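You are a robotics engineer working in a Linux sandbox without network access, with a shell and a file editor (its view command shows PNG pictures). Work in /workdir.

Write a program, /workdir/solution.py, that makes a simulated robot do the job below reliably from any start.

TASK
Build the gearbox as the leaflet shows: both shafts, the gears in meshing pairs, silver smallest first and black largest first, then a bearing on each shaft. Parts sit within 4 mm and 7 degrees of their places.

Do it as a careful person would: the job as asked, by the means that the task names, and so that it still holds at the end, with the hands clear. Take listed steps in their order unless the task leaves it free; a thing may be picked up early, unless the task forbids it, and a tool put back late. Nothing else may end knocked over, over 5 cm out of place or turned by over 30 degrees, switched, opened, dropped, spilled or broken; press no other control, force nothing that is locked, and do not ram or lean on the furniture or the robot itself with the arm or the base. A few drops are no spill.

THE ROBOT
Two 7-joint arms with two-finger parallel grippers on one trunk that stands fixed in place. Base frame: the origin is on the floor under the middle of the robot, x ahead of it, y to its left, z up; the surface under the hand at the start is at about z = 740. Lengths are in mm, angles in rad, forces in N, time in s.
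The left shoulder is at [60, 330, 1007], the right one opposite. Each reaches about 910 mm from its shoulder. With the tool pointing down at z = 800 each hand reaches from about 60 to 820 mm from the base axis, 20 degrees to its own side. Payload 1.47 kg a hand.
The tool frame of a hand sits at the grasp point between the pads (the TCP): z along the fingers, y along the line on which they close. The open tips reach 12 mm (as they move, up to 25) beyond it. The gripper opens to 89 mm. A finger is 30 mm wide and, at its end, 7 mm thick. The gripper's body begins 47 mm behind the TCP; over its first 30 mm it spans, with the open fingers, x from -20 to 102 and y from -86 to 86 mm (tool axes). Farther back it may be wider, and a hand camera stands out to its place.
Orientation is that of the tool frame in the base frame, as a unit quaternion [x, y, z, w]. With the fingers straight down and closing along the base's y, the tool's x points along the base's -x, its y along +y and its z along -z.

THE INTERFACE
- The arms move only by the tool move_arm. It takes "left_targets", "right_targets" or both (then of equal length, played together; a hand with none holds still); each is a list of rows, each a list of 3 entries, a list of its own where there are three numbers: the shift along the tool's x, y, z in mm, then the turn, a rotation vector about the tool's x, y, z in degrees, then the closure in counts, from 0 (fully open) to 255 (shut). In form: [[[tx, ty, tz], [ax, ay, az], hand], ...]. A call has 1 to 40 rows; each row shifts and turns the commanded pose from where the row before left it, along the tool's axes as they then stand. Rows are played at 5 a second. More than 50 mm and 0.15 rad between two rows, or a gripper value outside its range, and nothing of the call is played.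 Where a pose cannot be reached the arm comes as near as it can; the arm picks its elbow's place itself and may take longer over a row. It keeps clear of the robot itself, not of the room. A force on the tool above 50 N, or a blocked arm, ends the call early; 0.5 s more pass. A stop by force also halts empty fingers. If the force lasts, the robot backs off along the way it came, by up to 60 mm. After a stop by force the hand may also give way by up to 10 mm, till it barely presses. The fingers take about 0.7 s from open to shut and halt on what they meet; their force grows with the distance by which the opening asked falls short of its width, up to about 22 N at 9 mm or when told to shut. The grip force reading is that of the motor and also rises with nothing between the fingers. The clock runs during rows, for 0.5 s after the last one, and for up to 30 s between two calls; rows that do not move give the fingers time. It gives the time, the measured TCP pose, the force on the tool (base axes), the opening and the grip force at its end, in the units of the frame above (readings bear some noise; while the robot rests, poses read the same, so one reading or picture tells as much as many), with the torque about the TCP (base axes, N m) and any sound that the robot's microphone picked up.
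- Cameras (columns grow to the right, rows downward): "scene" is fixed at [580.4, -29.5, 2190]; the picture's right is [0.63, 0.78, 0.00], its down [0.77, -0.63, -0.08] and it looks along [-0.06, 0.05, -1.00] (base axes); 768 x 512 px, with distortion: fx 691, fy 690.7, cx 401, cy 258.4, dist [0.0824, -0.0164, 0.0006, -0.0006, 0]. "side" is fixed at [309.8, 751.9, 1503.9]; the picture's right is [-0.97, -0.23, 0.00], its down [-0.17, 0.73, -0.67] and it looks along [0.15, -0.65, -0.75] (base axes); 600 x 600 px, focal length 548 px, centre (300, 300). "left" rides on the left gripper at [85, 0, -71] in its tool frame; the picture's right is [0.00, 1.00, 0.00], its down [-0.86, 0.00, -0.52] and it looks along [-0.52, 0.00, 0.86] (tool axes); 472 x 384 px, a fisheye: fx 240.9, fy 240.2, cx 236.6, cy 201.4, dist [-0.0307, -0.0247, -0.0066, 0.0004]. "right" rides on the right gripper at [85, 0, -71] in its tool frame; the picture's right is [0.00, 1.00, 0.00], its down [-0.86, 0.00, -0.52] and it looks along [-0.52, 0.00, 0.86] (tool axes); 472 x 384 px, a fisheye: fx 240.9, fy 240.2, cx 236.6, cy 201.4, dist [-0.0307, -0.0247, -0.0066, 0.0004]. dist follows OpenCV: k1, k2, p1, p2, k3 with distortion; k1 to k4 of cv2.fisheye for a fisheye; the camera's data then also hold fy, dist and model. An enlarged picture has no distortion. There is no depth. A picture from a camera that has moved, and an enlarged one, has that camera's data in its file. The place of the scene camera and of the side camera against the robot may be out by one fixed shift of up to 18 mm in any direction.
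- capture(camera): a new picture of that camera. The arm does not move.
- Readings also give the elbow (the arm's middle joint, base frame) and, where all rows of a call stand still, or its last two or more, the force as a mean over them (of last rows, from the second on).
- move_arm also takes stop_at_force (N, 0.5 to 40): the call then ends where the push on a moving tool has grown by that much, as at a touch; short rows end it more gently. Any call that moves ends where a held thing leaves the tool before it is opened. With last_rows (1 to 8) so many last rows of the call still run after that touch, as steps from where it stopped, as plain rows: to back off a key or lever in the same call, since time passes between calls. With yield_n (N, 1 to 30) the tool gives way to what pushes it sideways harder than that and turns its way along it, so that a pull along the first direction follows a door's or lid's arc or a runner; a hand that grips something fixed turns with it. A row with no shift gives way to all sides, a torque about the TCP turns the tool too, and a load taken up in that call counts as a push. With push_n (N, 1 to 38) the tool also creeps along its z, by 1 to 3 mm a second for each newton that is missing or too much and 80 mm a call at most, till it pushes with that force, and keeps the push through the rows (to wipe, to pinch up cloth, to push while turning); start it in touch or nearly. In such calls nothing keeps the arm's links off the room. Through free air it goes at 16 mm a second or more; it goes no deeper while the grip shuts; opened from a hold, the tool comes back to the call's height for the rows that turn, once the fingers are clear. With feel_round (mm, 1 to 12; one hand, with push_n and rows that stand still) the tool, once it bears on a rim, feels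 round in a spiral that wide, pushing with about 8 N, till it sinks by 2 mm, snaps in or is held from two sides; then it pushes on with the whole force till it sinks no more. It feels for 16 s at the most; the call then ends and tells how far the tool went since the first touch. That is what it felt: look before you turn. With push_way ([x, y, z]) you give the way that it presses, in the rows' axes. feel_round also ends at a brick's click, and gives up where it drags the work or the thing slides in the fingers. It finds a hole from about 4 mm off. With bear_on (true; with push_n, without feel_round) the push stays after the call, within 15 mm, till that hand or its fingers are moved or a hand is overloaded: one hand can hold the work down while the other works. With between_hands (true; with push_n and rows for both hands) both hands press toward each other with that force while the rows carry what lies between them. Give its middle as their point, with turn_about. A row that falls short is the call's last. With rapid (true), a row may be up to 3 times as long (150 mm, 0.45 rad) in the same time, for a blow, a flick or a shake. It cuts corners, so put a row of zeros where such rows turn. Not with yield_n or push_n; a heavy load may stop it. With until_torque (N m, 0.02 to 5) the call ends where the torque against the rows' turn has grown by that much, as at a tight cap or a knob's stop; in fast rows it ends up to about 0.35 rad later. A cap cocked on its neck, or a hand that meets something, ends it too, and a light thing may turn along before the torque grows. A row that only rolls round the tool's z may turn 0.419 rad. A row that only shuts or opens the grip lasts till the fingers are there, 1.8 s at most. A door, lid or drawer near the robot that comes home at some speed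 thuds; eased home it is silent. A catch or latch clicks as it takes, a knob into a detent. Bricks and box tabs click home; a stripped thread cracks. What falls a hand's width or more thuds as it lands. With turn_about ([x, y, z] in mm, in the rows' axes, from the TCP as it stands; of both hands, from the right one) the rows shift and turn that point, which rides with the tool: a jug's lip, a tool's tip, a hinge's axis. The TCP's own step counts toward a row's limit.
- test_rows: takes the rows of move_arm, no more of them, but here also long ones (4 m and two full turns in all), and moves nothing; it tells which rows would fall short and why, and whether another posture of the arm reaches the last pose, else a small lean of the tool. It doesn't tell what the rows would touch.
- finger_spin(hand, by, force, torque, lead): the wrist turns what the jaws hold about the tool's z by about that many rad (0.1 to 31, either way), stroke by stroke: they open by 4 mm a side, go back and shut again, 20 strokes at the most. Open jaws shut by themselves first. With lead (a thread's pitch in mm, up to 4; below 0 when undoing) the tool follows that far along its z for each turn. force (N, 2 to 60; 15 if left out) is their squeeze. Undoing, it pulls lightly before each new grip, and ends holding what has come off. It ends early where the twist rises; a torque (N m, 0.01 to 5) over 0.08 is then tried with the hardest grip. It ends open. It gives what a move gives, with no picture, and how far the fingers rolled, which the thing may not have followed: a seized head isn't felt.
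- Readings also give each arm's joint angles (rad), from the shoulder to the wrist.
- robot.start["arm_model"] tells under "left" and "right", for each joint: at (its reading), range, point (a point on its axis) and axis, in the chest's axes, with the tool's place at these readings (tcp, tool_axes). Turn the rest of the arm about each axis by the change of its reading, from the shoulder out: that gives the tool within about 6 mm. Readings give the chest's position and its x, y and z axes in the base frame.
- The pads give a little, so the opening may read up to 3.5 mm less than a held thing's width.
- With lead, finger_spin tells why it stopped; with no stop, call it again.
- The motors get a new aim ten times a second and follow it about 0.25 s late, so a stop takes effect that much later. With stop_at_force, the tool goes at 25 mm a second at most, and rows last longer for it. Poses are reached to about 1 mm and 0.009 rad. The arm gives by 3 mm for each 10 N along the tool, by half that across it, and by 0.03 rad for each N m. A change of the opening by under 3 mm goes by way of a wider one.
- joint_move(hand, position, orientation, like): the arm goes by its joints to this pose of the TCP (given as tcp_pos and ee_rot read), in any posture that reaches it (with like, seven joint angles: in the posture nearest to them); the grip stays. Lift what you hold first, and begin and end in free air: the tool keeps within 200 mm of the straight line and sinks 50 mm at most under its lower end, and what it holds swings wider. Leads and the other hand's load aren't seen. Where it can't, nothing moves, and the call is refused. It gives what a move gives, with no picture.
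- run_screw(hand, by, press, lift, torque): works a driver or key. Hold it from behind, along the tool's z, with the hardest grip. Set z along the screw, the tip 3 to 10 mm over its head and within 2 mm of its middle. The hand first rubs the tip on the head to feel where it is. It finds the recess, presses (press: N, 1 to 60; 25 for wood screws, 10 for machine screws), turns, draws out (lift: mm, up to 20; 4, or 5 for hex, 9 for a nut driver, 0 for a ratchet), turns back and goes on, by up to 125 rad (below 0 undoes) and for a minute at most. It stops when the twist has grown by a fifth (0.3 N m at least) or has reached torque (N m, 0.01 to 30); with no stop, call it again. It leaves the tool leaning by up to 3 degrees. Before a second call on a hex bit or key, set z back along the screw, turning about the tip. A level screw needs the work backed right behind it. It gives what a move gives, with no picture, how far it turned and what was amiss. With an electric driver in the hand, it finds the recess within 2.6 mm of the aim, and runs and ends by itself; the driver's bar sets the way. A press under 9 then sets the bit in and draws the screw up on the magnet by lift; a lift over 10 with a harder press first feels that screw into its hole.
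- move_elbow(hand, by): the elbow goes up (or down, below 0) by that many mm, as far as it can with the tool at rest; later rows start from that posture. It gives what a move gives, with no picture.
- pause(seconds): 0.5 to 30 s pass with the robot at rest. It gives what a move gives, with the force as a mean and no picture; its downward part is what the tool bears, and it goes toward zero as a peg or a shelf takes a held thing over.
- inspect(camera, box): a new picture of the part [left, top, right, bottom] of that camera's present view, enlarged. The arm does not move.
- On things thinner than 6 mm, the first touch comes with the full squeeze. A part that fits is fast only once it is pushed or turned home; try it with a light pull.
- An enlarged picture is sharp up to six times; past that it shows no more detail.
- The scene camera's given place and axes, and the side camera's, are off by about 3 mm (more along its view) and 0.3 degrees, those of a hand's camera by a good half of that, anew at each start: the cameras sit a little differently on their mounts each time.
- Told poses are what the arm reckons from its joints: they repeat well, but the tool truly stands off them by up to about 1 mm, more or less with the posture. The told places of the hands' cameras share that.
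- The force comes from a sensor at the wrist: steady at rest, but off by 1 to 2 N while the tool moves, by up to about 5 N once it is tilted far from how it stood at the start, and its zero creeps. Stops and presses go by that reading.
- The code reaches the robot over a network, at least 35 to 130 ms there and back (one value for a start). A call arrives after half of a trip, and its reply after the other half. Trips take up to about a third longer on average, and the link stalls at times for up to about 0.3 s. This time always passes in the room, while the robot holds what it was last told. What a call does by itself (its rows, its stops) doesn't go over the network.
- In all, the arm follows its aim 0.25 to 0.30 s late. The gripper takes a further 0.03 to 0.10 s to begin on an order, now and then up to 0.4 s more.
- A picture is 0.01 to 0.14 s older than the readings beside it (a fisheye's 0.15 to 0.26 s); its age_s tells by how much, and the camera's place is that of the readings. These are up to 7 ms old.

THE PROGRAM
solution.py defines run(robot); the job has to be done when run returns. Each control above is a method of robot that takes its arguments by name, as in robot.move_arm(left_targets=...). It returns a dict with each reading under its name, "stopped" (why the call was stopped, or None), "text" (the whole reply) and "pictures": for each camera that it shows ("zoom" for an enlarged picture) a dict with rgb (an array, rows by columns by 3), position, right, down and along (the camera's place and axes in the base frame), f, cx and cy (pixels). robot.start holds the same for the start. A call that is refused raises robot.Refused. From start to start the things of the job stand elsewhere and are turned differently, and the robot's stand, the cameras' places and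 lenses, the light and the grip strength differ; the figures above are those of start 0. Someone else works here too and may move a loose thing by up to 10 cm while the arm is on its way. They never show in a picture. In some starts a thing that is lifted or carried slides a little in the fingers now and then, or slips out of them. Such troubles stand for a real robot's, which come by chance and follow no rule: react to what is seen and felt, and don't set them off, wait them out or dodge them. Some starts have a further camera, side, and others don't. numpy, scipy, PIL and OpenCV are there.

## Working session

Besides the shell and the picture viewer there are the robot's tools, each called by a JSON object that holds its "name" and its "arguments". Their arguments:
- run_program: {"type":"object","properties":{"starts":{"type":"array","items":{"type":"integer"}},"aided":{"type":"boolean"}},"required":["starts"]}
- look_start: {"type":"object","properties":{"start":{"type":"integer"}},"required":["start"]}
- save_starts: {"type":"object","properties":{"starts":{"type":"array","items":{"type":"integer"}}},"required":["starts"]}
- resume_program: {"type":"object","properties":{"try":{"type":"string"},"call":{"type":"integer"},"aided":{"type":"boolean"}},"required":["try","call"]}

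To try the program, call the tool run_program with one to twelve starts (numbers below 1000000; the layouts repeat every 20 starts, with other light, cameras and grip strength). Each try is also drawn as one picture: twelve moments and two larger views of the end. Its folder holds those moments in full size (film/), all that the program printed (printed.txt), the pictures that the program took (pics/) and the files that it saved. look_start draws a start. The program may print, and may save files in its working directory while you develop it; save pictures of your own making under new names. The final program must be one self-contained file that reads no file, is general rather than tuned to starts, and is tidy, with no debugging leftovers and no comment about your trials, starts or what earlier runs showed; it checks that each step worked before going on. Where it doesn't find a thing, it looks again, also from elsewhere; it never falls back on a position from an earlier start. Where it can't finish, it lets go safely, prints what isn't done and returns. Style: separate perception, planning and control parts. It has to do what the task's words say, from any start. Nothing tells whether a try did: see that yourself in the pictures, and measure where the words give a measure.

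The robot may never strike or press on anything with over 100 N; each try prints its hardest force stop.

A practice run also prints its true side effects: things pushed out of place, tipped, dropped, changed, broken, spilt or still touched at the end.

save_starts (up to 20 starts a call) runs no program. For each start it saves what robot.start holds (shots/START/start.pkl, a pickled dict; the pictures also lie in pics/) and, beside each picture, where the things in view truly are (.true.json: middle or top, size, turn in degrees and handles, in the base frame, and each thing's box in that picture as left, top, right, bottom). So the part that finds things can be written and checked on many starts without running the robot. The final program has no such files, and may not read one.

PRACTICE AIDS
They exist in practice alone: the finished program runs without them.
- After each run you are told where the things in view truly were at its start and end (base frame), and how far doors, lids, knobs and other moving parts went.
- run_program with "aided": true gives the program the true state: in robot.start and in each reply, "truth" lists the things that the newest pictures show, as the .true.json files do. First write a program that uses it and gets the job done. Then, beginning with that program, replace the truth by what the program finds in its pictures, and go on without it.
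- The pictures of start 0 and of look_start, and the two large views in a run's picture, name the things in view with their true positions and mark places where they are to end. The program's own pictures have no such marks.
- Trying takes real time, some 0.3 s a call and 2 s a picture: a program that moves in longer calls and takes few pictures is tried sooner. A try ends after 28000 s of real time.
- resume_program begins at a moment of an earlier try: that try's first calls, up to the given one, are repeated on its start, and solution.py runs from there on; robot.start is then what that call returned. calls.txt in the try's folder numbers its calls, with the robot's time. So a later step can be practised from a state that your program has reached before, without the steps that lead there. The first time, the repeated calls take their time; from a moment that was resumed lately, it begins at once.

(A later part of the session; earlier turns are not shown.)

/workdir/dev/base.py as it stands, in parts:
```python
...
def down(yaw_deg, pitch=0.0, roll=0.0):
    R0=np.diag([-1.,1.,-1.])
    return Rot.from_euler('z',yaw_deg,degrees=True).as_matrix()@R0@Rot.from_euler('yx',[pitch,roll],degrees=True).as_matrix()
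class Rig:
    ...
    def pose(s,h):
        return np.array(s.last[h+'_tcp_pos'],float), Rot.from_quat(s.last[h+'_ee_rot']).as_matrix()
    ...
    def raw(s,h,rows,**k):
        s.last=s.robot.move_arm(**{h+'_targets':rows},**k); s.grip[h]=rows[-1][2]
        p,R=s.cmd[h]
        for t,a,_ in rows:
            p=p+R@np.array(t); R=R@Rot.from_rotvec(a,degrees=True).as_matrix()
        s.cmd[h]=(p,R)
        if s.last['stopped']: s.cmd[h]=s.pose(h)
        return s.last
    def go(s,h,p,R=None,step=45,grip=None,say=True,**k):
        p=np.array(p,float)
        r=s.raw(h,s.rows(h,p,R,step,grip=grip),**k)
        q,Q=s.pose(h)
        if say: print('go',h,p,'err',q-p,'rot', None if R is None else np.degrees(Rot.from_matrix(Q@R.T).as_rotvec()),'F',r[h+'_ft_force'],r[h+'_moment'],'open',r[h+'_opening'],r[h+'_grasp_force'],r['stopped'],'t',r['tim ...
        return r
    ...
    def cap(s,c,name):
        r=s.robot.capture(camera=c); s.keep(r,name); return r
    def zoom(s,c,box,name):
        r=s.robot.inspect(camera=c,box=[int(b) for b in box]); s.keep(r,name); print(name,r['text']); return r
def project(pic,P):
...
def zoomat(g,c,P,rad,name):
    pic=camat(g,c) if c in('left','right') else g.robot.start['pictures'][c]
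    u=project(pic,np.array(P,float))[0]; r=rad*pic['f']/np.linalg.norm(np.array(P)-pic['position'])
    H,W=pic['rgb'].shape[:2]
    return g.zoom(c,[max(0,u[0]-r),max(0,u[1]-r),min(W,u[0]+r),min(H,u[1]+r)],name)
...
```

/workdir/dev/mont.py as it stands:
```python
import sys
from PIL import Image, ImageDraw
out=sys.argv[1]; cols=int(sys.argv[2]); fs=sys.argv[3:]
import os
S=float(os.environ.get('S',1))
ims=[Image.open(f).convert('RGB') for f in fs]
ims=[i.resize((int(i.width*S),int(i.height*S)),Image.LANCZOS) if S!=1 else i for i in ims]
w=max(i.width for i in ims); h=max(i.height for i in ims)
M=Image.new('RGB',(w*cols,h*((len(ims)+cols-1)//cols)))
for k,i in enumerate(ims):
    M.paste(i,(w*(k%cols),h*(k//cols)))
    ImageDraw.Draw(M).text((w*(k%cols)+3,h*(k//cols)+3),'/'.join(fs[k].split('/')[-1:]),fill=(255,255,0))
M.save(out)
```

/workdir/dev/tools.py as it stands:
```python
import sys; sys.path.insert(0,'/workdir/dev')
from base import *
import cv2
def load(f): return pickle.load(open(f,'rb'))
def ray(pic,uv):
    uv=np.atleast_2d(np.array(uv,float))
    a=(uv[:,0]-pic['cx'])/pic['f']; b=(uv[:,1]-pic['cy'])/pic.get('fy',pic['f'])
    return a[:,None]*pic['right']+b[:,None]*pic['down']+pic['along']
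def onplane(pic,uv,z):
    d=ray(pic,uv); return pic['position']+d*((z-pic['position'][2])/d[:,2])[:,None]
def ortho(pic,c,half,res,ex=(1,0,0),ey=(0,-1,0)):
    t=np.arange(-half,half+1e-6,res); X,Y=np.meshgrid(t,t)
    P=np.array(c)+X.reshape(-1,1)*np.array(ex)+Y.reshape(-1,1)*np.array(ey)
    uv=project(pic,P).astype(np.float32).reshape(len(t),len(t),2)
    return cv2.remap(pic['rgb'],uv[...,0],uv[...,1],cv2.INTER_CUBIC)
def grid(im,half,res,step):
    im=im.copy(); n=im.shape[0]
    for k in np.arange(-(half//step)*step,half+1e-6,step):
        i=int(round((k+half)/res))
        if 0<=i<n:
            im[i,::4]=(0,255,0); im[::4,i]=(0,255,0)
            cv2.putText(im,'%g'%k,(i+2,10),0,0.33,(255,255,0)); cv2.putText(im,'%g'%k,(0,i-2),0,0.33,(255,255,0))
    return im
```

{"name": "run_program", "arguments": {"starts": [0], "aided": true}}

```text
start 0: the program ran to its end; ended at 56 s after 40 calls; force stops 0; side effects: gb main is still touched; picture: runs/008_start0/film.png
truly, at the start (base frame, mm): crankcase half middle [502.0, 46.0, 768.0], turned 96.0 degrees; main shaft middle [578.0, 337.0, 805.0], turned -90.0 degrees; smallest silver gear middle [549.0, 449.0, 747.0], turned -105.0 degrees; small silver gear middle [447.0, 362.0, 756.0], turned 7.0 degrees; large silver gear middle [502.0, 266.0, 756.0], turned -139.0 degrees; largest silver gear middle [430.0, 432.0, 747.0], turned -150.0 degrees; ball bearing middle [628.0, 353.0, 751.0], turned 127.0 degrees; lay shaft middle [578.0, -257.0, 800.0], turned -90.0 degrees; largest black gear middle [520.0, -152.0, 756.0], turned 21.0 degrees; large black gear middle [346.0, -49.0, 747.0], turned -143.0 degrees; small black gear middle [500.0, -363.0, 747.0], turned 150.0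 degrees; smallest black gear middle [352.0, -333.0, 747.0], turned 151.0 degrees; ball bearing middle [708.0, -276.0, 745.0], turned 25.0 degrees; lay shaft board middle [490.0, -215.0, 755.0], turned -90.0 degrees; main shaft board middle [490.0, 295.0, 755.0], turned -90.0 degrees; oily cotton waste middle [767.0, -234.0, 756.0]
truly, at the end (base frame, mm): crankcase half middle [502.0, 46.0, 768.0], turned 96.0 degrees; main shaft middle [449.0, 351.0, 985.0], turned -90.0 degrees; smallest silver gear middle [549.0, 449.0, 747.0], turned -105.0 degrees; small silver gear middle [447.0, 362.0, 756.0], turned 7.0 degrees; large silver gear middle [501.0, 265.0, 756.0], turned -139.0 degrees; largest silver gear middle [430.0, 432.0, 747.0], turned -150.0 degrees; ball bearing middle [628.0, 353.0, 751.0], turned 127.0 degrees; lay shaft middle [578.0, -257.0, 800.0], turned -90.0 degrees; largest black gear middle [520.0, -152.0, 756.0], turned 21.0 degrees; large black gear middle [346.0, -49.0, 747.0], turned -143.0 degrees; small black gear middle [500.0, -363.0, 747.0], turned 150.0 degrees; smallest black gear middle [352.0, -333.0, 747.0], turned 151.0 degrees; ball bearing middle [708.0, -276.0, 745.0], turned 25.0 degrees; lay shaft board middle [490.0, -215.0, 755.0], turned -90.0 degrees; main shaft board middle [490.0, 295.0, 755.0], turned -90.0 degrees; pebble middle [612.0, 447.0, 742.0], turned -40.0 degrees
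.0, 'tilt': 25, 'foot_top_z': [734.0, 749.0]}], 'pictures': {}}
{'stopped': None, 'text': 'every row is in reach', 'every row is in reach': '', 'truth': [{'name': 'crankcase half', 'centre': [502.0, 46.0, 768.0], 'size': [256.0, 140.0, 56.0], 'yaw': 96.0, 'tilt': 0, 'foot_top_z': [740.0, 796.0]}, {'name': 'main shaft', 'centre': [449.0, 351.0, 985.0], 'size': [20.0, 20.0, 108.0], 'yaw': -90.0, 'tilt': 1, 'foot_top_z': [931.0, 1039.0]}, {'name': 'smallest silver gear', 'centre': [549.0, 449.0, 747.0], 'size': [29.0, 30.0, 14.0], 'yaw': -105.0, 'tilt': 0, 'foot_top_z': [740.0, 754.0]}, {'name': 'small silver gear', 'centre': [447.0, 362.0, 756.0], 'size': [36.0, 36.0, 14.0], 'yaw': 7.0, 'tilt': 0, 'foot_top_z': [749.0, 763.0]}, {'name': 'large silver gear', 'centre': [501.0, 265.0, 756.0], 'size': [41.0, 42.0, 14.0], 'yaw': -139.0, 'tilt': 0, 'foot_top_z': [749.0, 763.0]}, {'name': 'largest silver gear', 'centre': [430.0, 432.0, 747.0], 'size': [48.0, 47.0, 14.0], 'yaw': -150.0, 'tilt': 0, 'foot_top_z': [740.0, 754.0]}, {'name': 'ball bearing', 'centre': [628.0, 353.0, 751.0], 'size': [32.0, 32.0, 10.0], 'yaw': 127.0, 'tilt': 24, 'foot_top_z': [737.0, 765.0]}, {'name': 'lay shaft', 'centre': [578.0, -257.0, 800.0], 'size': [20.0, 20.0, 98.0], 'yaw': -90.0, 'tilt': 0, 'foot_top_z': [751.0, 849.0]}, {'name': 'largest black gear', 'centre': [520.0, -152.0, 756.0], 'size': [57.0, 58.0, 14.0], 'yaw': 21.0, 'tilt': 0, 'foot_top_z': [749.0, 763.0]}, {'name': 'large black gear', 'centre': [346.0, -49.0, 747.0], 'size': [52.0, 52.0, 14.0], 'yaw': -143.0, 'tilt': 0, 'foot_top_z': [740.0, 754.0]}, {'name': 'small black gear', 'centre': [500.0, -363.0, 747.0], 'size': [45.0, 46.0, 14.0], 'yaw': 150.0, 'tilt': 0, 'foot_top_z': [740.0, 754.0]}, {'name': 'smallest black gear', 'centre':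 [352.0, -333.0, 747.0], 'size': [40.0, 39.0, 14.0], 'yaw': 151.0, 'tilt': 0, 'foot_top_z': [740.0, 754.0]}, {'name': 'ball bearing', 'centre': [708.0, -276.0, 745.0], 'size': [32.0, 32.0, 10.0], 'yaw': 25.0, 'tilt': 0, 'foot_top_z': [740.0, 750.0]}, {'name': 'lay shaft board', 'centre': [490.0, -215.0, 755.0], 'size': [170.0, 260.0, 31.0], 'yaw': -90.0, 'tilt': 0, 'foot_top_z': [740.0, 771.0]}, {'name': 'main shaft board', 'centre': [490.0, 295.0, 755.0], 'size': [170.0, 260.0, 31.0], 'yaw': -90.0, 'tilt': 0, 'foot_top_z': [740.0, 771.0]}, {'name': 'pebble', 'centre': [612.0, 447.0, 742.0], 'size': [16.0, 13.0, 8.0], 'yaw': -40.0, 'tilt': 25, 'foot_top_z': [734.0, 749.0]}], 'pictures': {}}
```

```bash
cd /workdir/runs/008_start0; head -4 printed.txt | cut -c1-400; python3 ../../dev/mont.py /tmp/m.png 3 s3_side.png s3_below.png s1_side.png main_side.png main_foot.png lay_side.png; grep -h -o '{"name": "gearbox leaflet[^}]*}' /workdir/shots/{5,8}/pics/000_scene.true.json
```

```text
[]
go left [500. 300. 950.] err [-0.3  0.6  0.1] rot [0.11 0.34 0.11] F [-0.1, 0.4, 0.3] [-0.04, -0.05, 0.01] open 88.8 0.0 None t 1.4
go right [450.   -55.15 985.88] err [ 0.8  -3.65  5.82] rot [ -8.93   8.93 -16.18] F [-0.3, 0.0, -0.5] [0.05, -0.03, -0.03] open 88.8 0.0 None t 4.5
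grip 255 41.6 21.7 [-0.4, 0.2, 0.0] [501.8, 266.1, 780.5]
{"name": "gearbox leaflet", "centre": [695.0, 124.0, 873.0], "size": [420.0, 193.0, 265.0], "yaw": -91.0, "tilt": 0, "foot_top_z": [740.0, 1005.0], "box": [364, -7, 622, 207]}
{"name": "gearbox leaflet", "centre": [752.0, -32.0, 873.0], "size": [420.0, 193.0, 265.0], "yaw": -85.0, "tilt": 0, "foot_top_z": [740.0, 1005.0], "box": [383, -6, 579, 207]}
```

View /tmp/m.png

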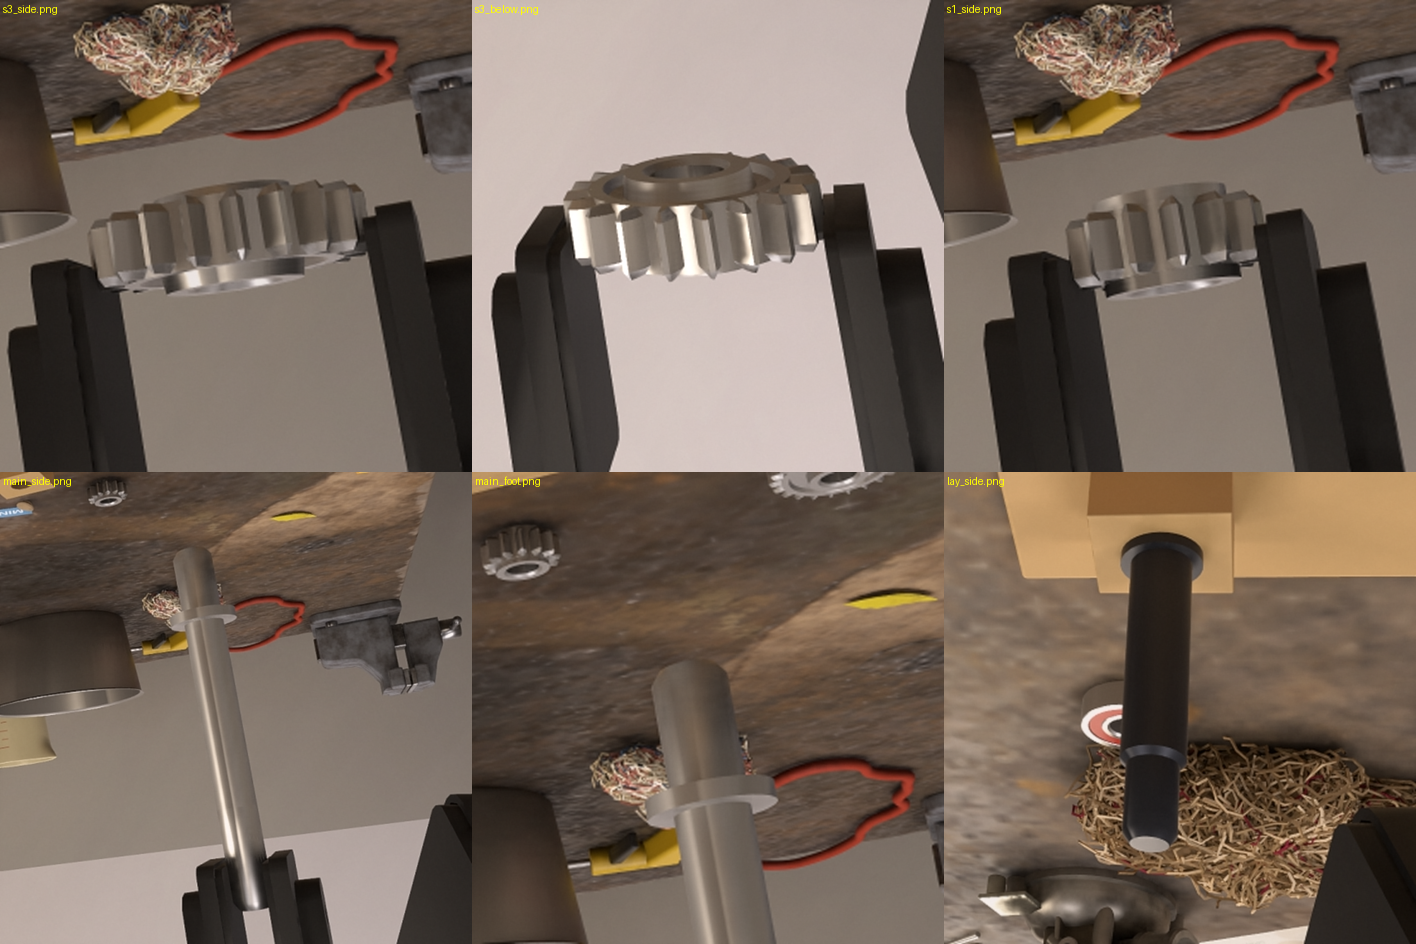

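```bash
cd /workdir/runs/008_start0; grep "^go\|^grip" printed.txt | cut -c1-200; tail -2 printed.txt | cut -c1-700; cd ../005_start0;  python3 -c "
import sys; sys.path.insert(0,'/workdir/dev')
from tools import *
ims=[]
for n,P in dict(s3=[502,266,761],s4=[430,432,752],b4=[520,-152,761]).items():
    p=load(n+'.pkl')
    if n=='b4': P[2]-=2
    ims.append(grid(ortho(p,P,32,0.125),32,0.125,5))
p=load('../008_start0/lay_side.pkl')
ims.append(grid(ortho(p,[578,-257,812],48,0.1875,(0,1,0),(0,0,-1)),48,0.1875,5))
Image.fromarray(np.vstack([np.hstack(ims[:2]),np.hstack(ims[2:])])).save('/tmp/m.png')
"
```

```text
go left [500. 300. 950.] err [-0.3  0.6  0.1] rot [0.11 0.34 0.11] F [-0.1, 0.4, 0.3] [-0.04, -0.05, 0.01] open 88.8 0.0 None t 1.4
go right [450.   -55.15 985.88] err [ 0.8  -3.65  5.82] rot [ -8.93   8.93 -16.18] F [-0.3, 0.0, -0.5] [0.05, -0.03, -0.03] open 88.8 0.0 None t 4.5
grip 255 41.6 21.7 [-0.4, 0.2, 0.0] [501.8, 266.1, 780.5]
grip 80 60.8 0.0 [-0.1, 0.0, -0.2] [501.8, 265.8, 781.7]
grip 255 29.5 22.1 [-0.3, 0.1, -0.4] [549.4, 448.7, 771.8]
grip 110 50.0 0.0 [0.2, -0.3, -0.2] [549.5, 449.0, 773.1]
go left [578. 337. 930.] err [0.5 0.  2.1] rot [ 0.16 -0.    0.08] F [0.5, 0.0, 0.0] [0.02, 0.07, 0.01] open 29.3 0.1 None t 40.2
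go left [578. 337. 830.] err [-0.1  0.5  0.6] rot None F [0.1, 0.1, -0.4] [-0.01, 0.02, 0.01] open 29.3 0.0 None t 41.8
go left [578. 337. 800.] err [ 0.9 -0.6 12.6] rot None F [-0.4, 0.2, 0.4] [-0.02, -0.05, 0.0] open 29.3 0.0 stopped in row 12 (left hand): the force on the tool changed by as much as was asked; the co
go left [578. 337. 870.] err [-0.7 -0.1 -0.2] rot None F [-0.3, -0.6, -0.2] [0.07, -0.04, 0.0] open 29.3 0.0 None t 45.8
grip 255 12.0 21.7 [0.0, 0.0, -0.1] [577.4, 337.3, 870.0]
go left [578. 337. 950.] err [-0.9  0.3 -0.4] rot None F [-0.1, 0.0, -0.9] [-0.01, -0.01, 0.0] open 12.0 21.8 None t 48.2
go right [ 479.73 -257.    900.42] err [-69.03 -13.6   41.08] rot [ -9.22   9.03 -16.05] F [-0.1, 1.0, 0.3] [-0.13, 0.0, -0.06] open 88.8 0.0 None t 55.5
{'stopped': None, 'text': 'every row is in reach', 'every row is in reach': '', 'truth': [{'name': 'crankcase half', 'centre': [502.0, 46.0, 768.0], 'size': [256.0, 140.0, 56.0], 'yaw': 96.0, 'tilt': 0, 'foot_top_z': [740.0, 796.0]}, {'name': 'main shaft', 'centre': [449.0, 351.0, 985.0], 'size': [20.0, 20.0, 108.0], 'yaw': -90.0, 'tilt': 1, 'foot_top_z': [931.0, 1039.0]}, {'name': 'smallest silver gear', 'centre': [549.0, 449.0, 747.0], 'size': [29.0, 30.0, 14.0], 'yaw': -105.0, 'tilt': 0, 'foot_top_z': [740.0, 754.0]}, {'name': 'small silver gear', 'centre': [447.0, 362.0, 756.0], 'size': [36.0, 36.0, 14.0], 'yaw': 7.0, 'tilt': 0, 'foot_top_z': [749.0, 763.0]}, {'name': 'large silver gear'
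{'stopped': None, 'text': 'every row is in reach', 'every row is in reach': '', 'truth': [{'name': 'crankcase half', 'centre': [502.0, 46.0, 768.0], 'size': [256.0, 140.0, 56.0], 'yaw': 96.0, 'tilt': 0, 'foot_top_z': [740.0, 796.0]}, {'name': 'main shaft', 'centre': [449.0, 351.0, 985.0], 'size': [20.0, 20.0, 108.0], 'yaw': -90.0, 'tilt': 1, 'foot_top_z': [931.0, 1039.0]}, {'name': 'smallest silver gear', 'centre': [549.0, 449.0, 747.0], 'size': [29.0, 30.0, 14.0], 'yaw': -105.0, 'tilt': 0, 'foot_top_z': [740.0, 754.0]}, {'name': 'small silver gear', 'centre': [447.0, 362.0, 756.0], 'size': [36.0, 36.0, 14.0], 'yaw': 7.0, 'tilt': 0, 'foot_top_z': [749.0, 763.0]}, {'name': 'large silver gear'
```

View /tmp/m.png

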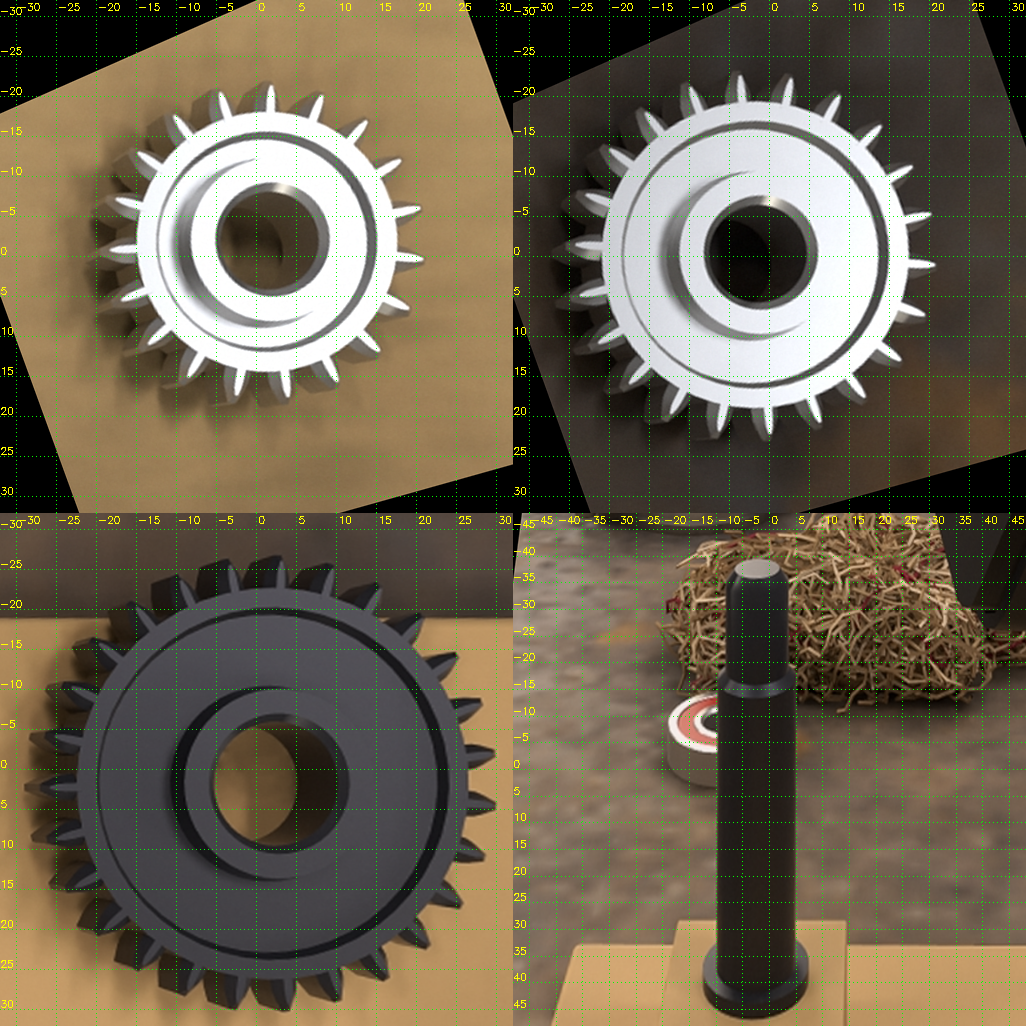

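```bash
cd /workdir && python3 - <<'EOF'
import json
T={}
for s in range(20):
    d={}
    for c in('scene','left','right','side'):
        for t in json.load(open(f'shots/{s}/pics/000_{c}.true.json'))['things']:
            d[(t['name'],tuple(t['centre']))]=t
    T[s]=[{k:v for k,v in t.items() if k!='box'} for t in d.values()]
json.dump(T,open('dev/truth.json','w'))
s=open('dev/base.py').read()
s=s.replace("if s.last['stopped']: s.cmd[h]=s.pose(h)","if s.last['stopped'] or np.linalg.norm(s.pose(h)[0]-p)>3: s.cmd[h]=s.pose(h)").replace("; print(name,r['text'])","")
open('dev/base.py','w').write(s)
EOF
cat > dev/e6.py <<'EOF'
def spin(g,h,p,y0,y1):
    n=int(np.ceil(abs(y1-y0)/170))
    for i in range(1,n+1): g.go(h,p,down(y0+(y1-y0)*i/n),say=False)
def run(robot):
    g=Rig(robot)
    truth=robot.start['truth']
    pickle.dump(truth,open('truth.pkl','wb'))
    park={'left':[180,640,1050],'right':[180,-640,1050]}
    for h in park: g.go(h,park[h],down(0),say=False)
    g.cap('scene','scene')
    pic=robot.start['pictures']['scene']
    X,Y=np.meshgrid(np.arange(200,761,20),np.arange(-660,561,20))
    uv=project(pic,np.stack([X.ravel(),Y.ravel(),0*X.ravel()+755],1))
    uv=uv[(uv[:,0]>0)&(uv[:,0]<768)&(uv[:,1]>0)&(uv[:,1]<512)]
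    k=0
    while len(uv):
        best=None
        for x in range(0,768-256+1,8):
            for y in range(0,512-171+1,8):
                m=(uv[:,0]>=x)&(uv[:,0]<=x+256)&(uv[:,1]>=y)&(uv[:,1]<=y+176)
                if m[0] and (best is None or m.sum()>best[0]): best=(m.sum(),x,y,m)
        if best is None: uv=uv[1:]; continue
        if best[0]>25: g.zoom('scene',[best[1],best[2],best[1]+256,best[2]+171],f'tile{k}'); k+=1
        uv=uv[~best[3]]
    case=[t for t in truth if 'crankcase' in t['name']][0]
    c=np.array(case['centre'])
    rng=np.random.default_rng(int(c[0]))
    for h in park:
        p=[c[0],c[1],930]
        g.go(h,[p[0],p[1],1000],down(0),say=False)
        for y in (0,90,180):
            g.go(h,p,down(y),say=False); g.raw(h,[[[0,0,0],[0,0,0],0]])
            g.cap(h,f'cal_{h}_{y}')
        g.go(h,p,down(10),say=False)
        for i,t in enumerate(truth):
            if not any(w in t['name'] for w in('gear','bearing','shaft')) or 'board' in t['name'] or 'leaflet' in t['name']: continue
            P=np.array(t['centre'])
            if (P[1]>c[1])!=(h=='left'): continue
            R=down(rng.uniform(0,25) if P[0]>c[0]+50 else rng.uniform(0,120))
            sh='shaft' in t['name']
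            q=P+rng.uniform(-4,4,3)
            g.go(h,[q[0],q[1],925 if sh else 905],R,grip=0,say=False)
            g.cap(h,f'p{i}_wide')
            zoomat(g,h,q,60 if sh else 45,f'p{i}_hover')
        g.go(h,park[h],down(0),say=False)
EOF
cat dev/base.py dev/e6.py > solution.py
```

```text
(no output)
```

{"name": "run_program", "arguments": {"starts": [2,6,8,11,14,19], "aided": true}}

```text
start 2: the program ran to its end; ended at 85 s after 71 calls; force stops 0; side effects: none; picture: runs/009_start2/film.png
truly, at the start (base frame, mm): crankcase half middle [391.0, -1.0, 768.0], turned 99.0 degrees; main shaft middle [528.0, 287.0, 805.0], turned -90.0 degrees; smallest silver gear middle [310.0, 339.0, 751.0], turned 148.0 degrees; small silver gear middle [415.0, 176.0, 756.0], turned 86.0 degrees; large silver gear middle [311.0, 236.0, 756.0], turned -161.0 degrees; largest silver gear middle [486.0, 391.0, 747.0], turned 30.0 degrees; ball bearing middle [625.0, 370.0, 745.0], turned 130.0 degrees; lay shaft middle [540.0, -292.0, 800.0], turned -89.0 degrees; largest black gear middle [370.0, -427.0, 747.0], turned -155.0 degrees; large black gear middle [475.0, -286.0, 756.0], turned 117.0 degrees; small black gear middle [476.0, -395.0, 747.0], turned -103.0 degrees; smallest black gear middle [312.0, -238.0, 752.0], turned 22.0 degrees; ball bearing middle [529.0, 35.0, 745.0], turned 61.0 degrees; main shaft board middle [440.0, 245.0, 755.0], turned -90.0 degrees; pebble middle [562.0, 397.0, 742.0], turned -40.0 degrees; sweet wrapper middle [583.0, 409.0, 740.0], its own corners [[561.0, 406.0, 740.0], [599.0, 395.0, 740.0], [605.0, 412.0, 740.0], [567.0, 424.0, 740.0]], 100% lying open
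truly, at the end (base frame, mm): crankcase half middle [391.0, -1.0, 768.0], turned 99.0 degrees; main shaft middle [528.0, 287.0, 805.0], turned -90.0 degrees; smallest silver gear middle [310.0, 339.0, 751.0], turned 148.0 degrees; small silver gear middle [415.0, 176.0, 756.0], turned 86.0 degrees; large silver gear middle [311.0, 236.0, 756.0], turned -161.0 degrees; largest silver gear middle [486.0, 391.0, 747.0], turned 30.0 degrees; ball bearing middle [625.0, 370.0, 745.0], turned 130.0 degrees; lay shaft middle [540.0, -292.0, 800.0], turned -89.0 degrees; largest black gear middle [370.0, -427.0, 747.0], turned -155.0 degrees; large black gear middle [475.0, -286.0, 756.0], turned 117.0 degrees; small black gear middle [476.0, -395.0, 747.0], turned -103.0 degrees; smallest black gear middle [312.0, -238.0, 752.0], turned 22.0 degrees; ball bearing middle [529.0, 35.0, 745.0], turned 61.0 degrees; fallen leaf middle [305.0, 492.0, 742.0], turned -125.0 degrees; fallen leaf middle [370.0, 580.0, 742.0], turned 153.0 degrees

start 6: the program ran to its end; ended at 87 s after 72 calls; force stops 0; side effects: none; picture: runs/009_start6/film.png
truly, at the start (base frame, mm): crankcase half middle [425.0, -50.0, 768.0], turned -94.0 degrees; main shaft middle [478.0, 237.0, 805.0], turned -90.0 degrees; smallest silver gear middle [261.0, -34.0, 747.0], turned -175.0 degrees; small silver gear middle [438.0, 334.0, 747.0], turned -88.0 degrees; large silver gear middle [280.0, 99.0, 752.0], turned -131.0 degrees; largest silver gear middle [286.0, 323.0, 747.0], turned 177.0 degrees; ball bearing middle [533.0, 137.0, 750.0], turned 98.0 degrees; lay shaft middle [472.0, -364.0, 800.0], turned -93.0 degrees; largest black gear middle [396.0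, -416.0, 751.0], turned 50.0 degrees; large black gear middle [271.0, -134.0, 747.0], turned -53.0 degrees; small black gear middle [309.0, -236.0, 756.0], turned -135.0 degrees; smallest black gear middle [280.0, -426.0, 747.0], turned 138.0 degrees; ball bearing middle [489.0, -241.0, 754.0], turned -26.0 degrees; main shaft board middle [390.0, 195.0, 755.0], turned -90.0 degrees; lay shaft board middle [387.0, -317.0, 755.0], turned -93.0 degrees; gearbox leaflet middle [701.0, 96.0, 873.0], turned -98.0 degrees
truly, at the end (base frame, mm): crankcase half middle [425.0, -50.0, 768.0], turned -94.0 degrees; main shaft middle [478.0, 237.0, 805.0], turned -90.0 degrees; smallest silver gear middle [261.0, -34.0, 747.0], turned -175.0 degrees; small silver gear middle [438.0, 334.0, 747.0], turned -88.0 degrees; large silver gear middle [280.0, 99.0, 752.0], turned -131.0 degrees; largest silver gear middle [286.0, 323.0, 747.0], turned 177.0 degrees; ball bearing middle [533.0, 137.0, 750.0], turned 98.0 degrees; lay shaft middle [472.0, -364.0, 800.0], turned -93.0 degrees; largest black gear middle [396.0, -416.0, 751.0], turned 50.0 degrees; large black gear middle [271.0, -134.0, 747.0], turned -53.0 degrees; small black gear middle [309.0, -236.0, 756.0], turned -135.0 degrees; smallest black gear middle [280.0, -426.0, 747.0], turned 138.0 degrees; ball bearing middle [489.0, -241.0, 754.0], turned -26.0 degrees; fallen leaf middle [320.0, 530.0, 742.0], turned 153.0 degrees; fallen leaf middle [255.0, 442.0, 742.0], turned -125.0 degrees
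truly, parts that move: choke knob slides from 0 (shut) to 13 (open) mm: 0 at the start, 0 to 0 on the way, 0 at the end

start 8: the program ran to its end; ended at 92 s after 70 calls; force stops 0; side effects: none; picture: runs/009_start8/film.png
truly, at the start (base frame, mm): crankcase half middle [436.0, -174.0, 768.0], turned -100.0 degrees; main shaft middle [528.0, 137.0, 805.0], turned -90.0 degrees; smallest silver gear middle [293.0, -20.0, 747.0], turned -29.0 degrees; small silver gear middle [419.0, 2.0, 753.0], turned -115.0 degrees; large silver gear middle [339.0, 266.0, 747.0], turned 90.0 degrees; largest silver gear middle [498.0, 13.0, 756.0], turned -156.0 degrees; ball bearing middle [566.0, 5.0, 751.0], turned 145.0 degrees; lay shaft middle [528.0, -457.0, 800.0], turned -90.0 degrees; largest black gear middle [417.0, -596.0, 747.0], turned 56.0 degrees; large black gear middle [385.0, -491.0, 756.0], turned 52.0 degrees; small black gear middle [473.0, -467.0, 756.0], turned 93.0 degrees; smallest black gear middle [305.0, -541.0, 747.0], turned -158.0 degrees; ball bearing middle [581.0, -497.0, 750.0], turned -20.0 degrees; main shaft board middle [440.0, 95.0, 755.0], turned -90.0 degrees; lay shaft board middle [440.0, -415.0, 755.0], turned -90.0 degrees; gearbox leaflet middle [752.0, -32.0, 873.0], turned -85.0 degrees
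truly, at the end (base frame, mm): crankcase half middle [436.0, -174.0, 768.0], turned -100.0 degrees; main shaft middle [528.0, 137.0, 805.0], turned -90.0 degrees; smallest silver gear middle [293.0, -20.0, 747.0], turned -29.0 degrees; small silver gear middle [419.0, 2.0, 753.0], turned -115.0 degrees; large silver gear middle [339.0, 266.0, 747.0], turned 90.0 degrees; largest silver gear middle [498.0, 13.0, 756.0], turned -156.0 degrees; ball bearing middle [566.0, 5.0, 751.0], turned 145.0 degrees; lay shaft middle [528.0, -457.0, 800.0], turned -90.0 degrees; largest black gear middle [417.0, -596.0, 747.0], turned 56.0 degrees; large black gear middle [385.0, -491.0, 756.0], turned 52.0 degrees; small black gear middle [473.0, -467.0, 756.0], turned 93.0 degrees; smallest black gear middle [305.0, -541.0, 747.0], turned -158.0 degrees; ball bearing middle [581.0, -497.0, 750.0], turned -20.0 degrees; fallen leaf middle [370.0, 430.0, 742.0], turned 153.0 degrees; fallen leaf middle [305.0, 342.0, 742.0], turned -125.0 degrees
truly, parts that move: choke knob slides from 0 (shut) to 13 (open) mm: 0 at the start, 0 to 0 on the way, 0 at the end

start 11: the program ran to its end; ended at 73 s after 73 calls; force stops 0; side effects: none; picture: runs/009_start11/film.png
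truly, at the start (base frame, mm): crankcase half middle [569.0, -148.0, 768.0], turned -81.0 degrees; main shaft middle [578.0, 137.0, 805.0], turned -90.0 degrees; smallest silver gear middle [526.0, 273.0, 747.0], turned -90.0 degrees; small silver gear middle [467.0, 185.0, 754.0], turned 123.0 degrees; large silver gear middle [423.0, -208.0, 747.0], turned 7.0 degrees; largest silver gear middle [382.0, 131.0, 756.0], turned -128.0 degrees; ball bearing middle [628.0, 108.0, 751.0], turned -42.0 degrees; lay shaft middle [583.0, -449.0, 800.0], turned -94.0 degrees; largest black gear middle [407.0, -340.0, 756.0], turned -44.0 degrees; large black gear middle [366.0, -118.0, 747.0], turned -23.0 degrees; small black gear middle [498.0, -551.0, 747.0], turned -172.0 degrees; smallest black gear middle [546.0, -401.0, 756.0], turned -1.0 degrees; ball bearing middle [584.0, -533.0, 745.0], turned -16.0 degrees; main shaft board middle [490.0, 95.0, 755.0], turned -90.0 degrees; pebble middle [612.0, 247.0, 742.0], turned -40.0 degrees; sweet wrapper middle [633.0, 259.0, 740.0], its own corners [[611.0, 256.0, 740.0], [649.0, 245.0, 740.0], [655.0, 262.0, 740.0], [617.0, 274.0, 740.0]], 100% lying open
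truly, at the end (base frame, mm): crankcase half middle [569.0, -148.0, 768.0], turned -81.0 degrees; main shaft middle [578.0, 137.0, 805.0], turned -90.0 degrees; smallest silver gear middle [526.0, 273.0, 747.0], turned -90.0 degrees; small silver gear middle [467.0, 185.0, 754.0], turned 123.0 degrees; large silver gear middle [423.0, -208.0, 747.0], turned 7.0 degrees; largest silver gear middle [382.0, 131.0, 756.0], turned -128.0 degrees; ball bearing middle [628.0, 108.0, 751.0], turned -42.0 degrees; lay shaft middle [583.0, -449.0, 800.0], turned -94.0 degrees; largest black gear middle [407.0, -340.0, 756.0], turned -44.0 degrees; large black gear middle [366.0, -118.0, 747.0], turned -23.0 degrees; small black gear middle [498.0, -551.0, 747.0], turned -172.0 degrees; smallest black gear middle [546.0, -401.0, 756.0], turned -1.0 degrees; ball bearing middle [584.0, -533.0, 745.0], turned -16.0 degrees; fallen leaf middle [420.0, 430.0, 742.0], turned 153.0 degrees; fallen leaf middle [355.0, 342.0, 742.0], turned -125.0 degrees
truly, parts that move: choke knob slides from 0 (shut) to 13 (open) mm: 0 at the start, 0 to 0 on the way, 0 at the end

start 14: the program ran to its end; ended at 88 s after 70 calls; force stops 0; side effects: none; picture: runs/009_start14/film.png
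truly, at the start (base frame, mm): crankcase half middle [467.0, -92.0, 768.0], turned 8.0 degrees; main shaft middle [578.0, 187.0, 805.0], turned -90.0 degrees; smallest silver gear middle [348.0, 140.0, 750.0], turned 172.0 degrees; small silver gear middle [550.0, 244.0, 750.0], turned -92.0 degrees; large silver gear middle [436.0, 98.0, 756.0], turned -165.0 degrees; largest silver gear middle [501.0, 67.0, 756.0], turned 83.0 degrees; ball bearing middle [612.0, 122.0, 754.0], turned 41.0 degrees; lay shaft middle [578.0, -407.0, 800.0], turned -90.0 degrees; largest black gear middle [492.0, -323.0, 756.0], turned -90.0 degrees; large black gear middle [357.0, -235.0, 747.0], turned 68.0 degrees; small black gear middle [439.0, -229.0, 747.0], turned 168.0 degrees; smallest black gear middle [537.0, -500.0, 747.0], turned -7.0 degrees; ball bearing middle [673.0, -384.0, 745.0], turned 76.0 degrees; main shaft board middle [490.0, 145.0, 755.0], turned -90.0 degrees; lay shaft board middle [490.0, -365.0, 755.0], turned -90.0 degrees
truly, at the end (base frame, mm): crankcase half middle [467.0, -92.0, 768.0], turned 8.0 degrees; main shaft middle [578.0, 187.0, 805.0], turned -90.0 degrees; smallest silver gear middle [348.0, 140.0, 750.0], turned 172.0 degrees; small silver gear middle [550.0, 244.0, 750.0], turned -92.0 degrees; large silver gear middle [436.0, 98.0, 756.0], turned -165.0 degrees; largest silver gear middle [501.0, 67.0, 756.0], turned 83.0 degrees; ball bearing middle [612.0, 122.0, 754.0], turned 41.0 degrees; lay shaft middle [578.0, -407.0, 800.0], turned -90.0 degrees; largest black gear middle [492.0, -323.0, 756.0], turned -90.0 degrees; large black gear middle [357.0, -235.0, 747.0], turned 68.0 degrees; small black gear middle [439.0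, -229.0, 747.0], turned 168.0 degrees; smallest black gear middle [537.0, -500.0, 747.0], turned -7.0 degrees; ball bearing middle [673.0, -384.0, 745.0], turned 76.0 degrees; fallen leaf middle [420.0, 480.0, 742.0], turned 153.0 degrees; fallen leaf middle [355.0, 392.0, 742.0], turned -125.0 degrees
truly, parts that move: choke knob slides from 0 (shut) to 13 (open) mm: 0 at the start, 0 to 0 on the way, 0 at the end

start 19: the program ran to its end; ended at 88 s after 67 calls; force stops 0; side effects: none; picture: runs/009_start19/film.png
truly, at the start (base frame, mm): crankcase half middle [460.0, -60.0, 768.0], turned -90.0 degrees; main shaft middle [528.0, 237.0, 805.0], turned -90.0 degrees; smallest silver gear middle [330.0, 130.0, 756.0], turned 165.0 degrees; small silver gear middle [360.0, 272.0, 756.0], turned -146.0 degrees; large silver gear middle [385.0, 102.0, 753.0], turned -8.0 degrees; largest silver gear middle [312.0, 54.0, 747.0], turned 116.0 degrees; ball bearing middle [609.0, 165.0, 745.0], turned 75.0 degrees; lay shaft middle [528.0, -357.0, 800.0], turned -90.0 degrees; largest black gear middle [449.0, -471.0, 747.0], turned 145.0 degrees; large black gear middle [322.0, -267.0, 756.0], turned -40.0 degrees; small black gear middle [307.0, -94.0, 747.0], turned -18.0 degrees; smallest black gear middle [347.0, -376.0, 756.0], turned 46.0 degrees; ball bearing middle [573.0, -281.0, 753.0], turned 33.0 degrees; lay shaft board middle [440.0, -315.0, 755.0], turned -90.0 degrees; main shaft board middle [440.0, 195.0, 755.0], turned -90.0 degrees; gearbox leaflet middle [745.0, 92.0, 873.0], turned -90.0 degrees
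truly, at the end (base frame, mm): crankcase half middle [460.0, -60.0, 768.0], turned -90.0 degrees; main shaft middle [528.0, 237.0, 805.0], turned -90.0 degrees; smallest silver gear middle [330.0, 130.0, 756.0], turned 165.0 degrees; small silver gear middle [360.0, 272.0, 756.0], turned -146.0 degrees; large silver gear middle [385.0, 102.0, 753.0], turned -8.0 degrees; largest silver gear middle [312.0, 54.0, 747.0], turned 116.0 degrees; ball bearing middle [609.0, 165.0, 745.0], turned 75.0 degrees; lay shaft middle [528.0, -357.0, 800.0], turned -90.0 degrees; largest black gear middle [449.0, -471.0, 747.0], turned 145.0 degrees; large black gear middle [322.0, -267.0, 756.0], turned -40.0 degrees; small black gear middle [307.0, -94.0, 747.0], turned -18.0 degrees; smallest black gear middle [347.0, -376.0, 756.0], turned 46.0 degrees; ball bearing middle [573.0, -281.0, 753.0], turned 33.0 degrees; fallen leaf middle [370.0, 530.0, 742.0], turned 153.0 degrees; fallen leaf middle [305.0, 442.0, 742.0], turned -125.0 degrees
truly, parts that move: choke knob slides from 0 (shut) to 13 (open) mm: 0 at the start, 0 to 0 on the way, 0 at the end
```

```bash
ls /workdir/runs
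```

```text
002_start1
003_start0
004_start0
005_start0
006_start0
007_start0
008_start0
009_start11
009_start14
009_start19
009_start2
009_start6
009_start8
```

```bash
cd /workdir && cat >> dev/tools.py <<'EOF'
import glob
def mosaic(run,res=1.0,z=757):
    X,Y=np.meshgrid(np.arange(180,860,res),np.arange(-680,580,res),indexing='ij')
    P=np.stack([X.ravel(),Y.ravel(),0*X.ravel()+z],1)
    out=np.zeros(X.shape+(3,),np.uint8)
    for f in [run+'/scene.pkl']+sorted(glob.glob(run+'/tile*.pkl')):
        p=load(f); uv=project(p,P).astype(np.float32).reshape(X.shape+(2,))
        H,W=p['rgb'].shape[:2]
        m=(uv[...,0]>=0)&(uv[...,0]<W-1)&(uv[...,1]>=0)&(uv[...,1]<H-1)
        out[m]=cv2.remap(p['rgb'],uv[...,0],uv[...,1],cv2.INTER_LINEAR)[m]
    return out
EOF
python3 -c "
import sys; sys.path.insert(0,'/workdir/dev')
from tools import *
ims=[mosaic(f'runs/009_start{s}',1.6)[::-1,::-1] for s in (2,6,8,11,14,19)]
Image.fromarray(np.vstack([np.hstack(ims[i:i+2]) for i in (0,2,4)])).save('/tmp/m.png')
print([len(glob.glob(f'runs/009_start{s}/tile*.pkl')) for s in (2,6,8,11,14,19)])
"
```

```text
[8, 9, 7, 10, 7, 4]
```

View /tmp/m.png

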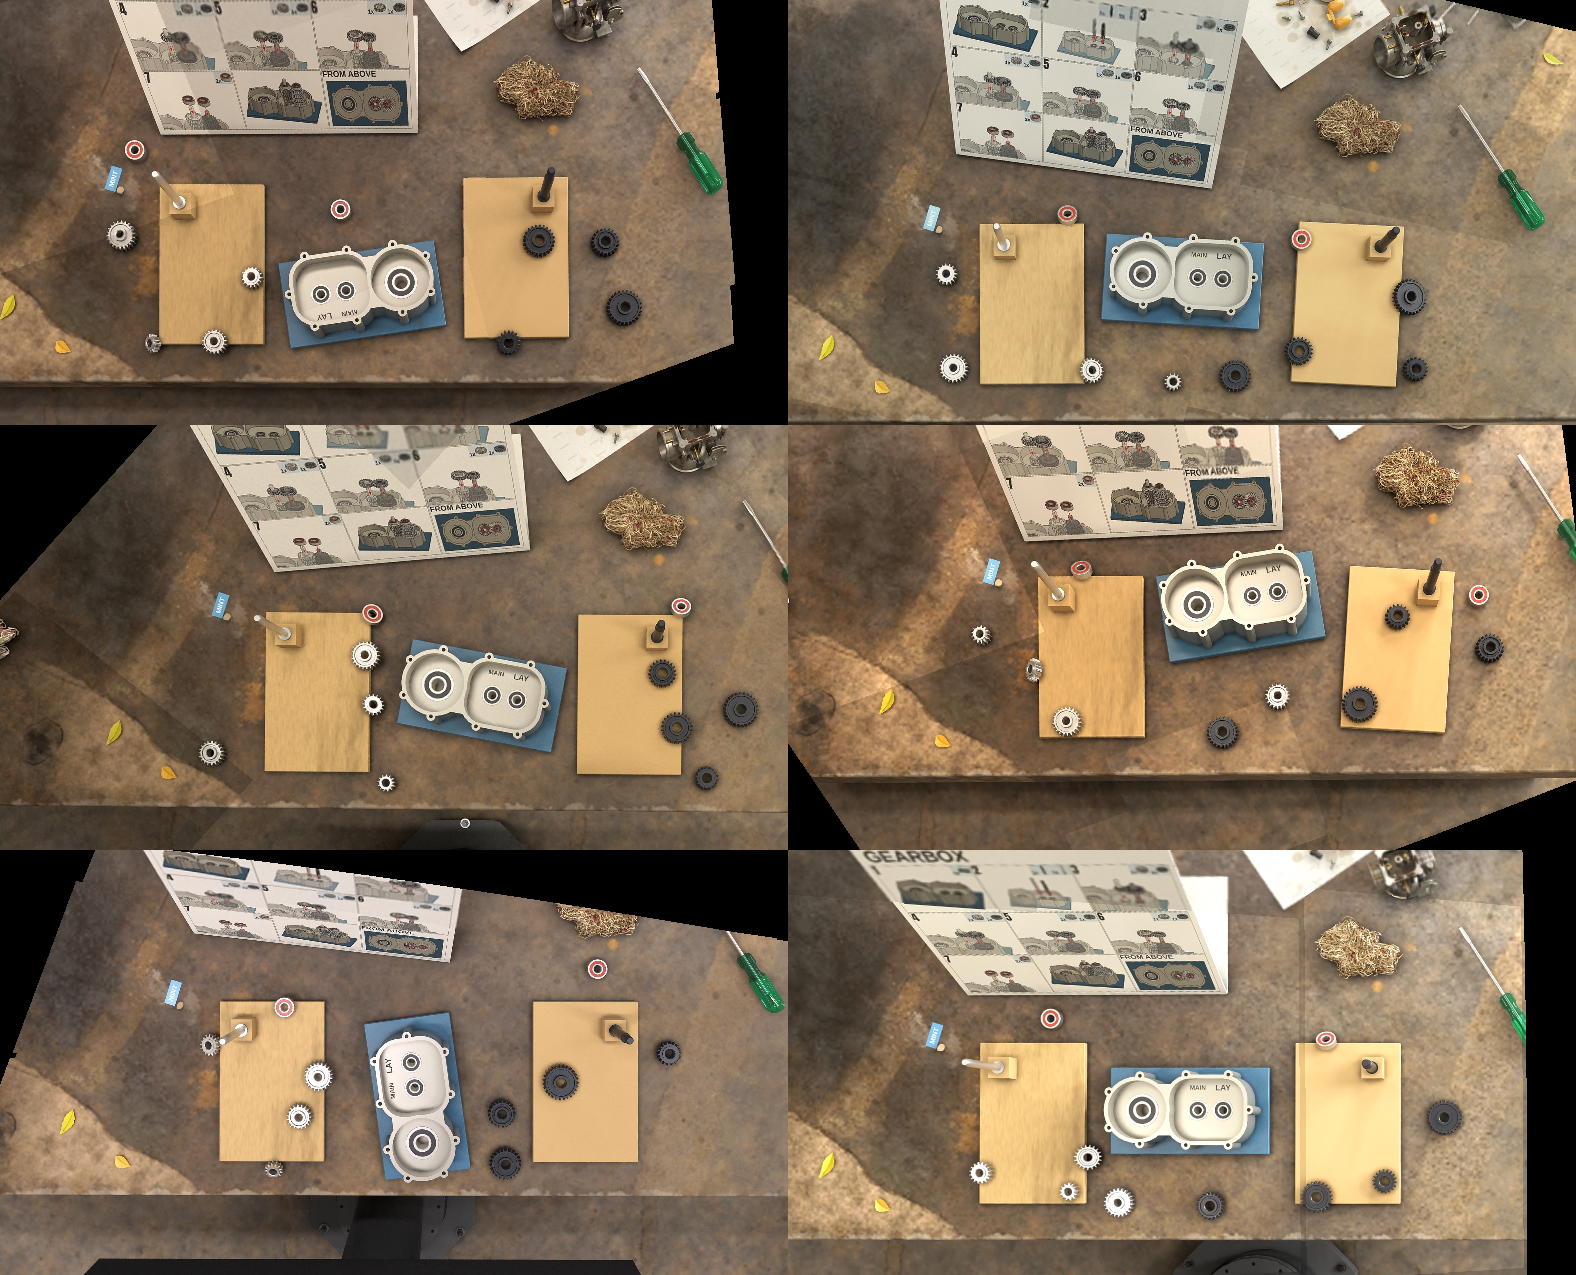

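```bash
cd /workdir && python3 -c "
import sys; sys.path.insert(0,'/workdir/dev')
from tools import *
ims=[]
for s in (2,6,8,11,14,19):
    T=load(f'runs/009_start{s}/truth.pkl'); row=[]
    for i,t in enumerate(T):
        f=f'runs/009_start{s}/p{i}_hover.png'
        import os
        if os.path.exists(f) and (t['tilt'] or 'shaft' in t['name'] or 'smallest black' in t['name'] or (s==14 and 'bear' in t['name'])):
            im=np.array(Image.open(f).resize((236,236),Image.LANCZOS)); cv2.putText(im,f'{s} p{i} t{t[\"tilt\"]}',(2,12),0,0.45,(0,255,0)); ims.append(im)
while len(ims)%6: ims.append(ims[0]*0)
Image.fromarray(np.vstack([np.hstack(ims[i:i+6]) for i in range(0,len(ims),6)])).save('/tmp/m.png')
"
```

```text
(no output)
```

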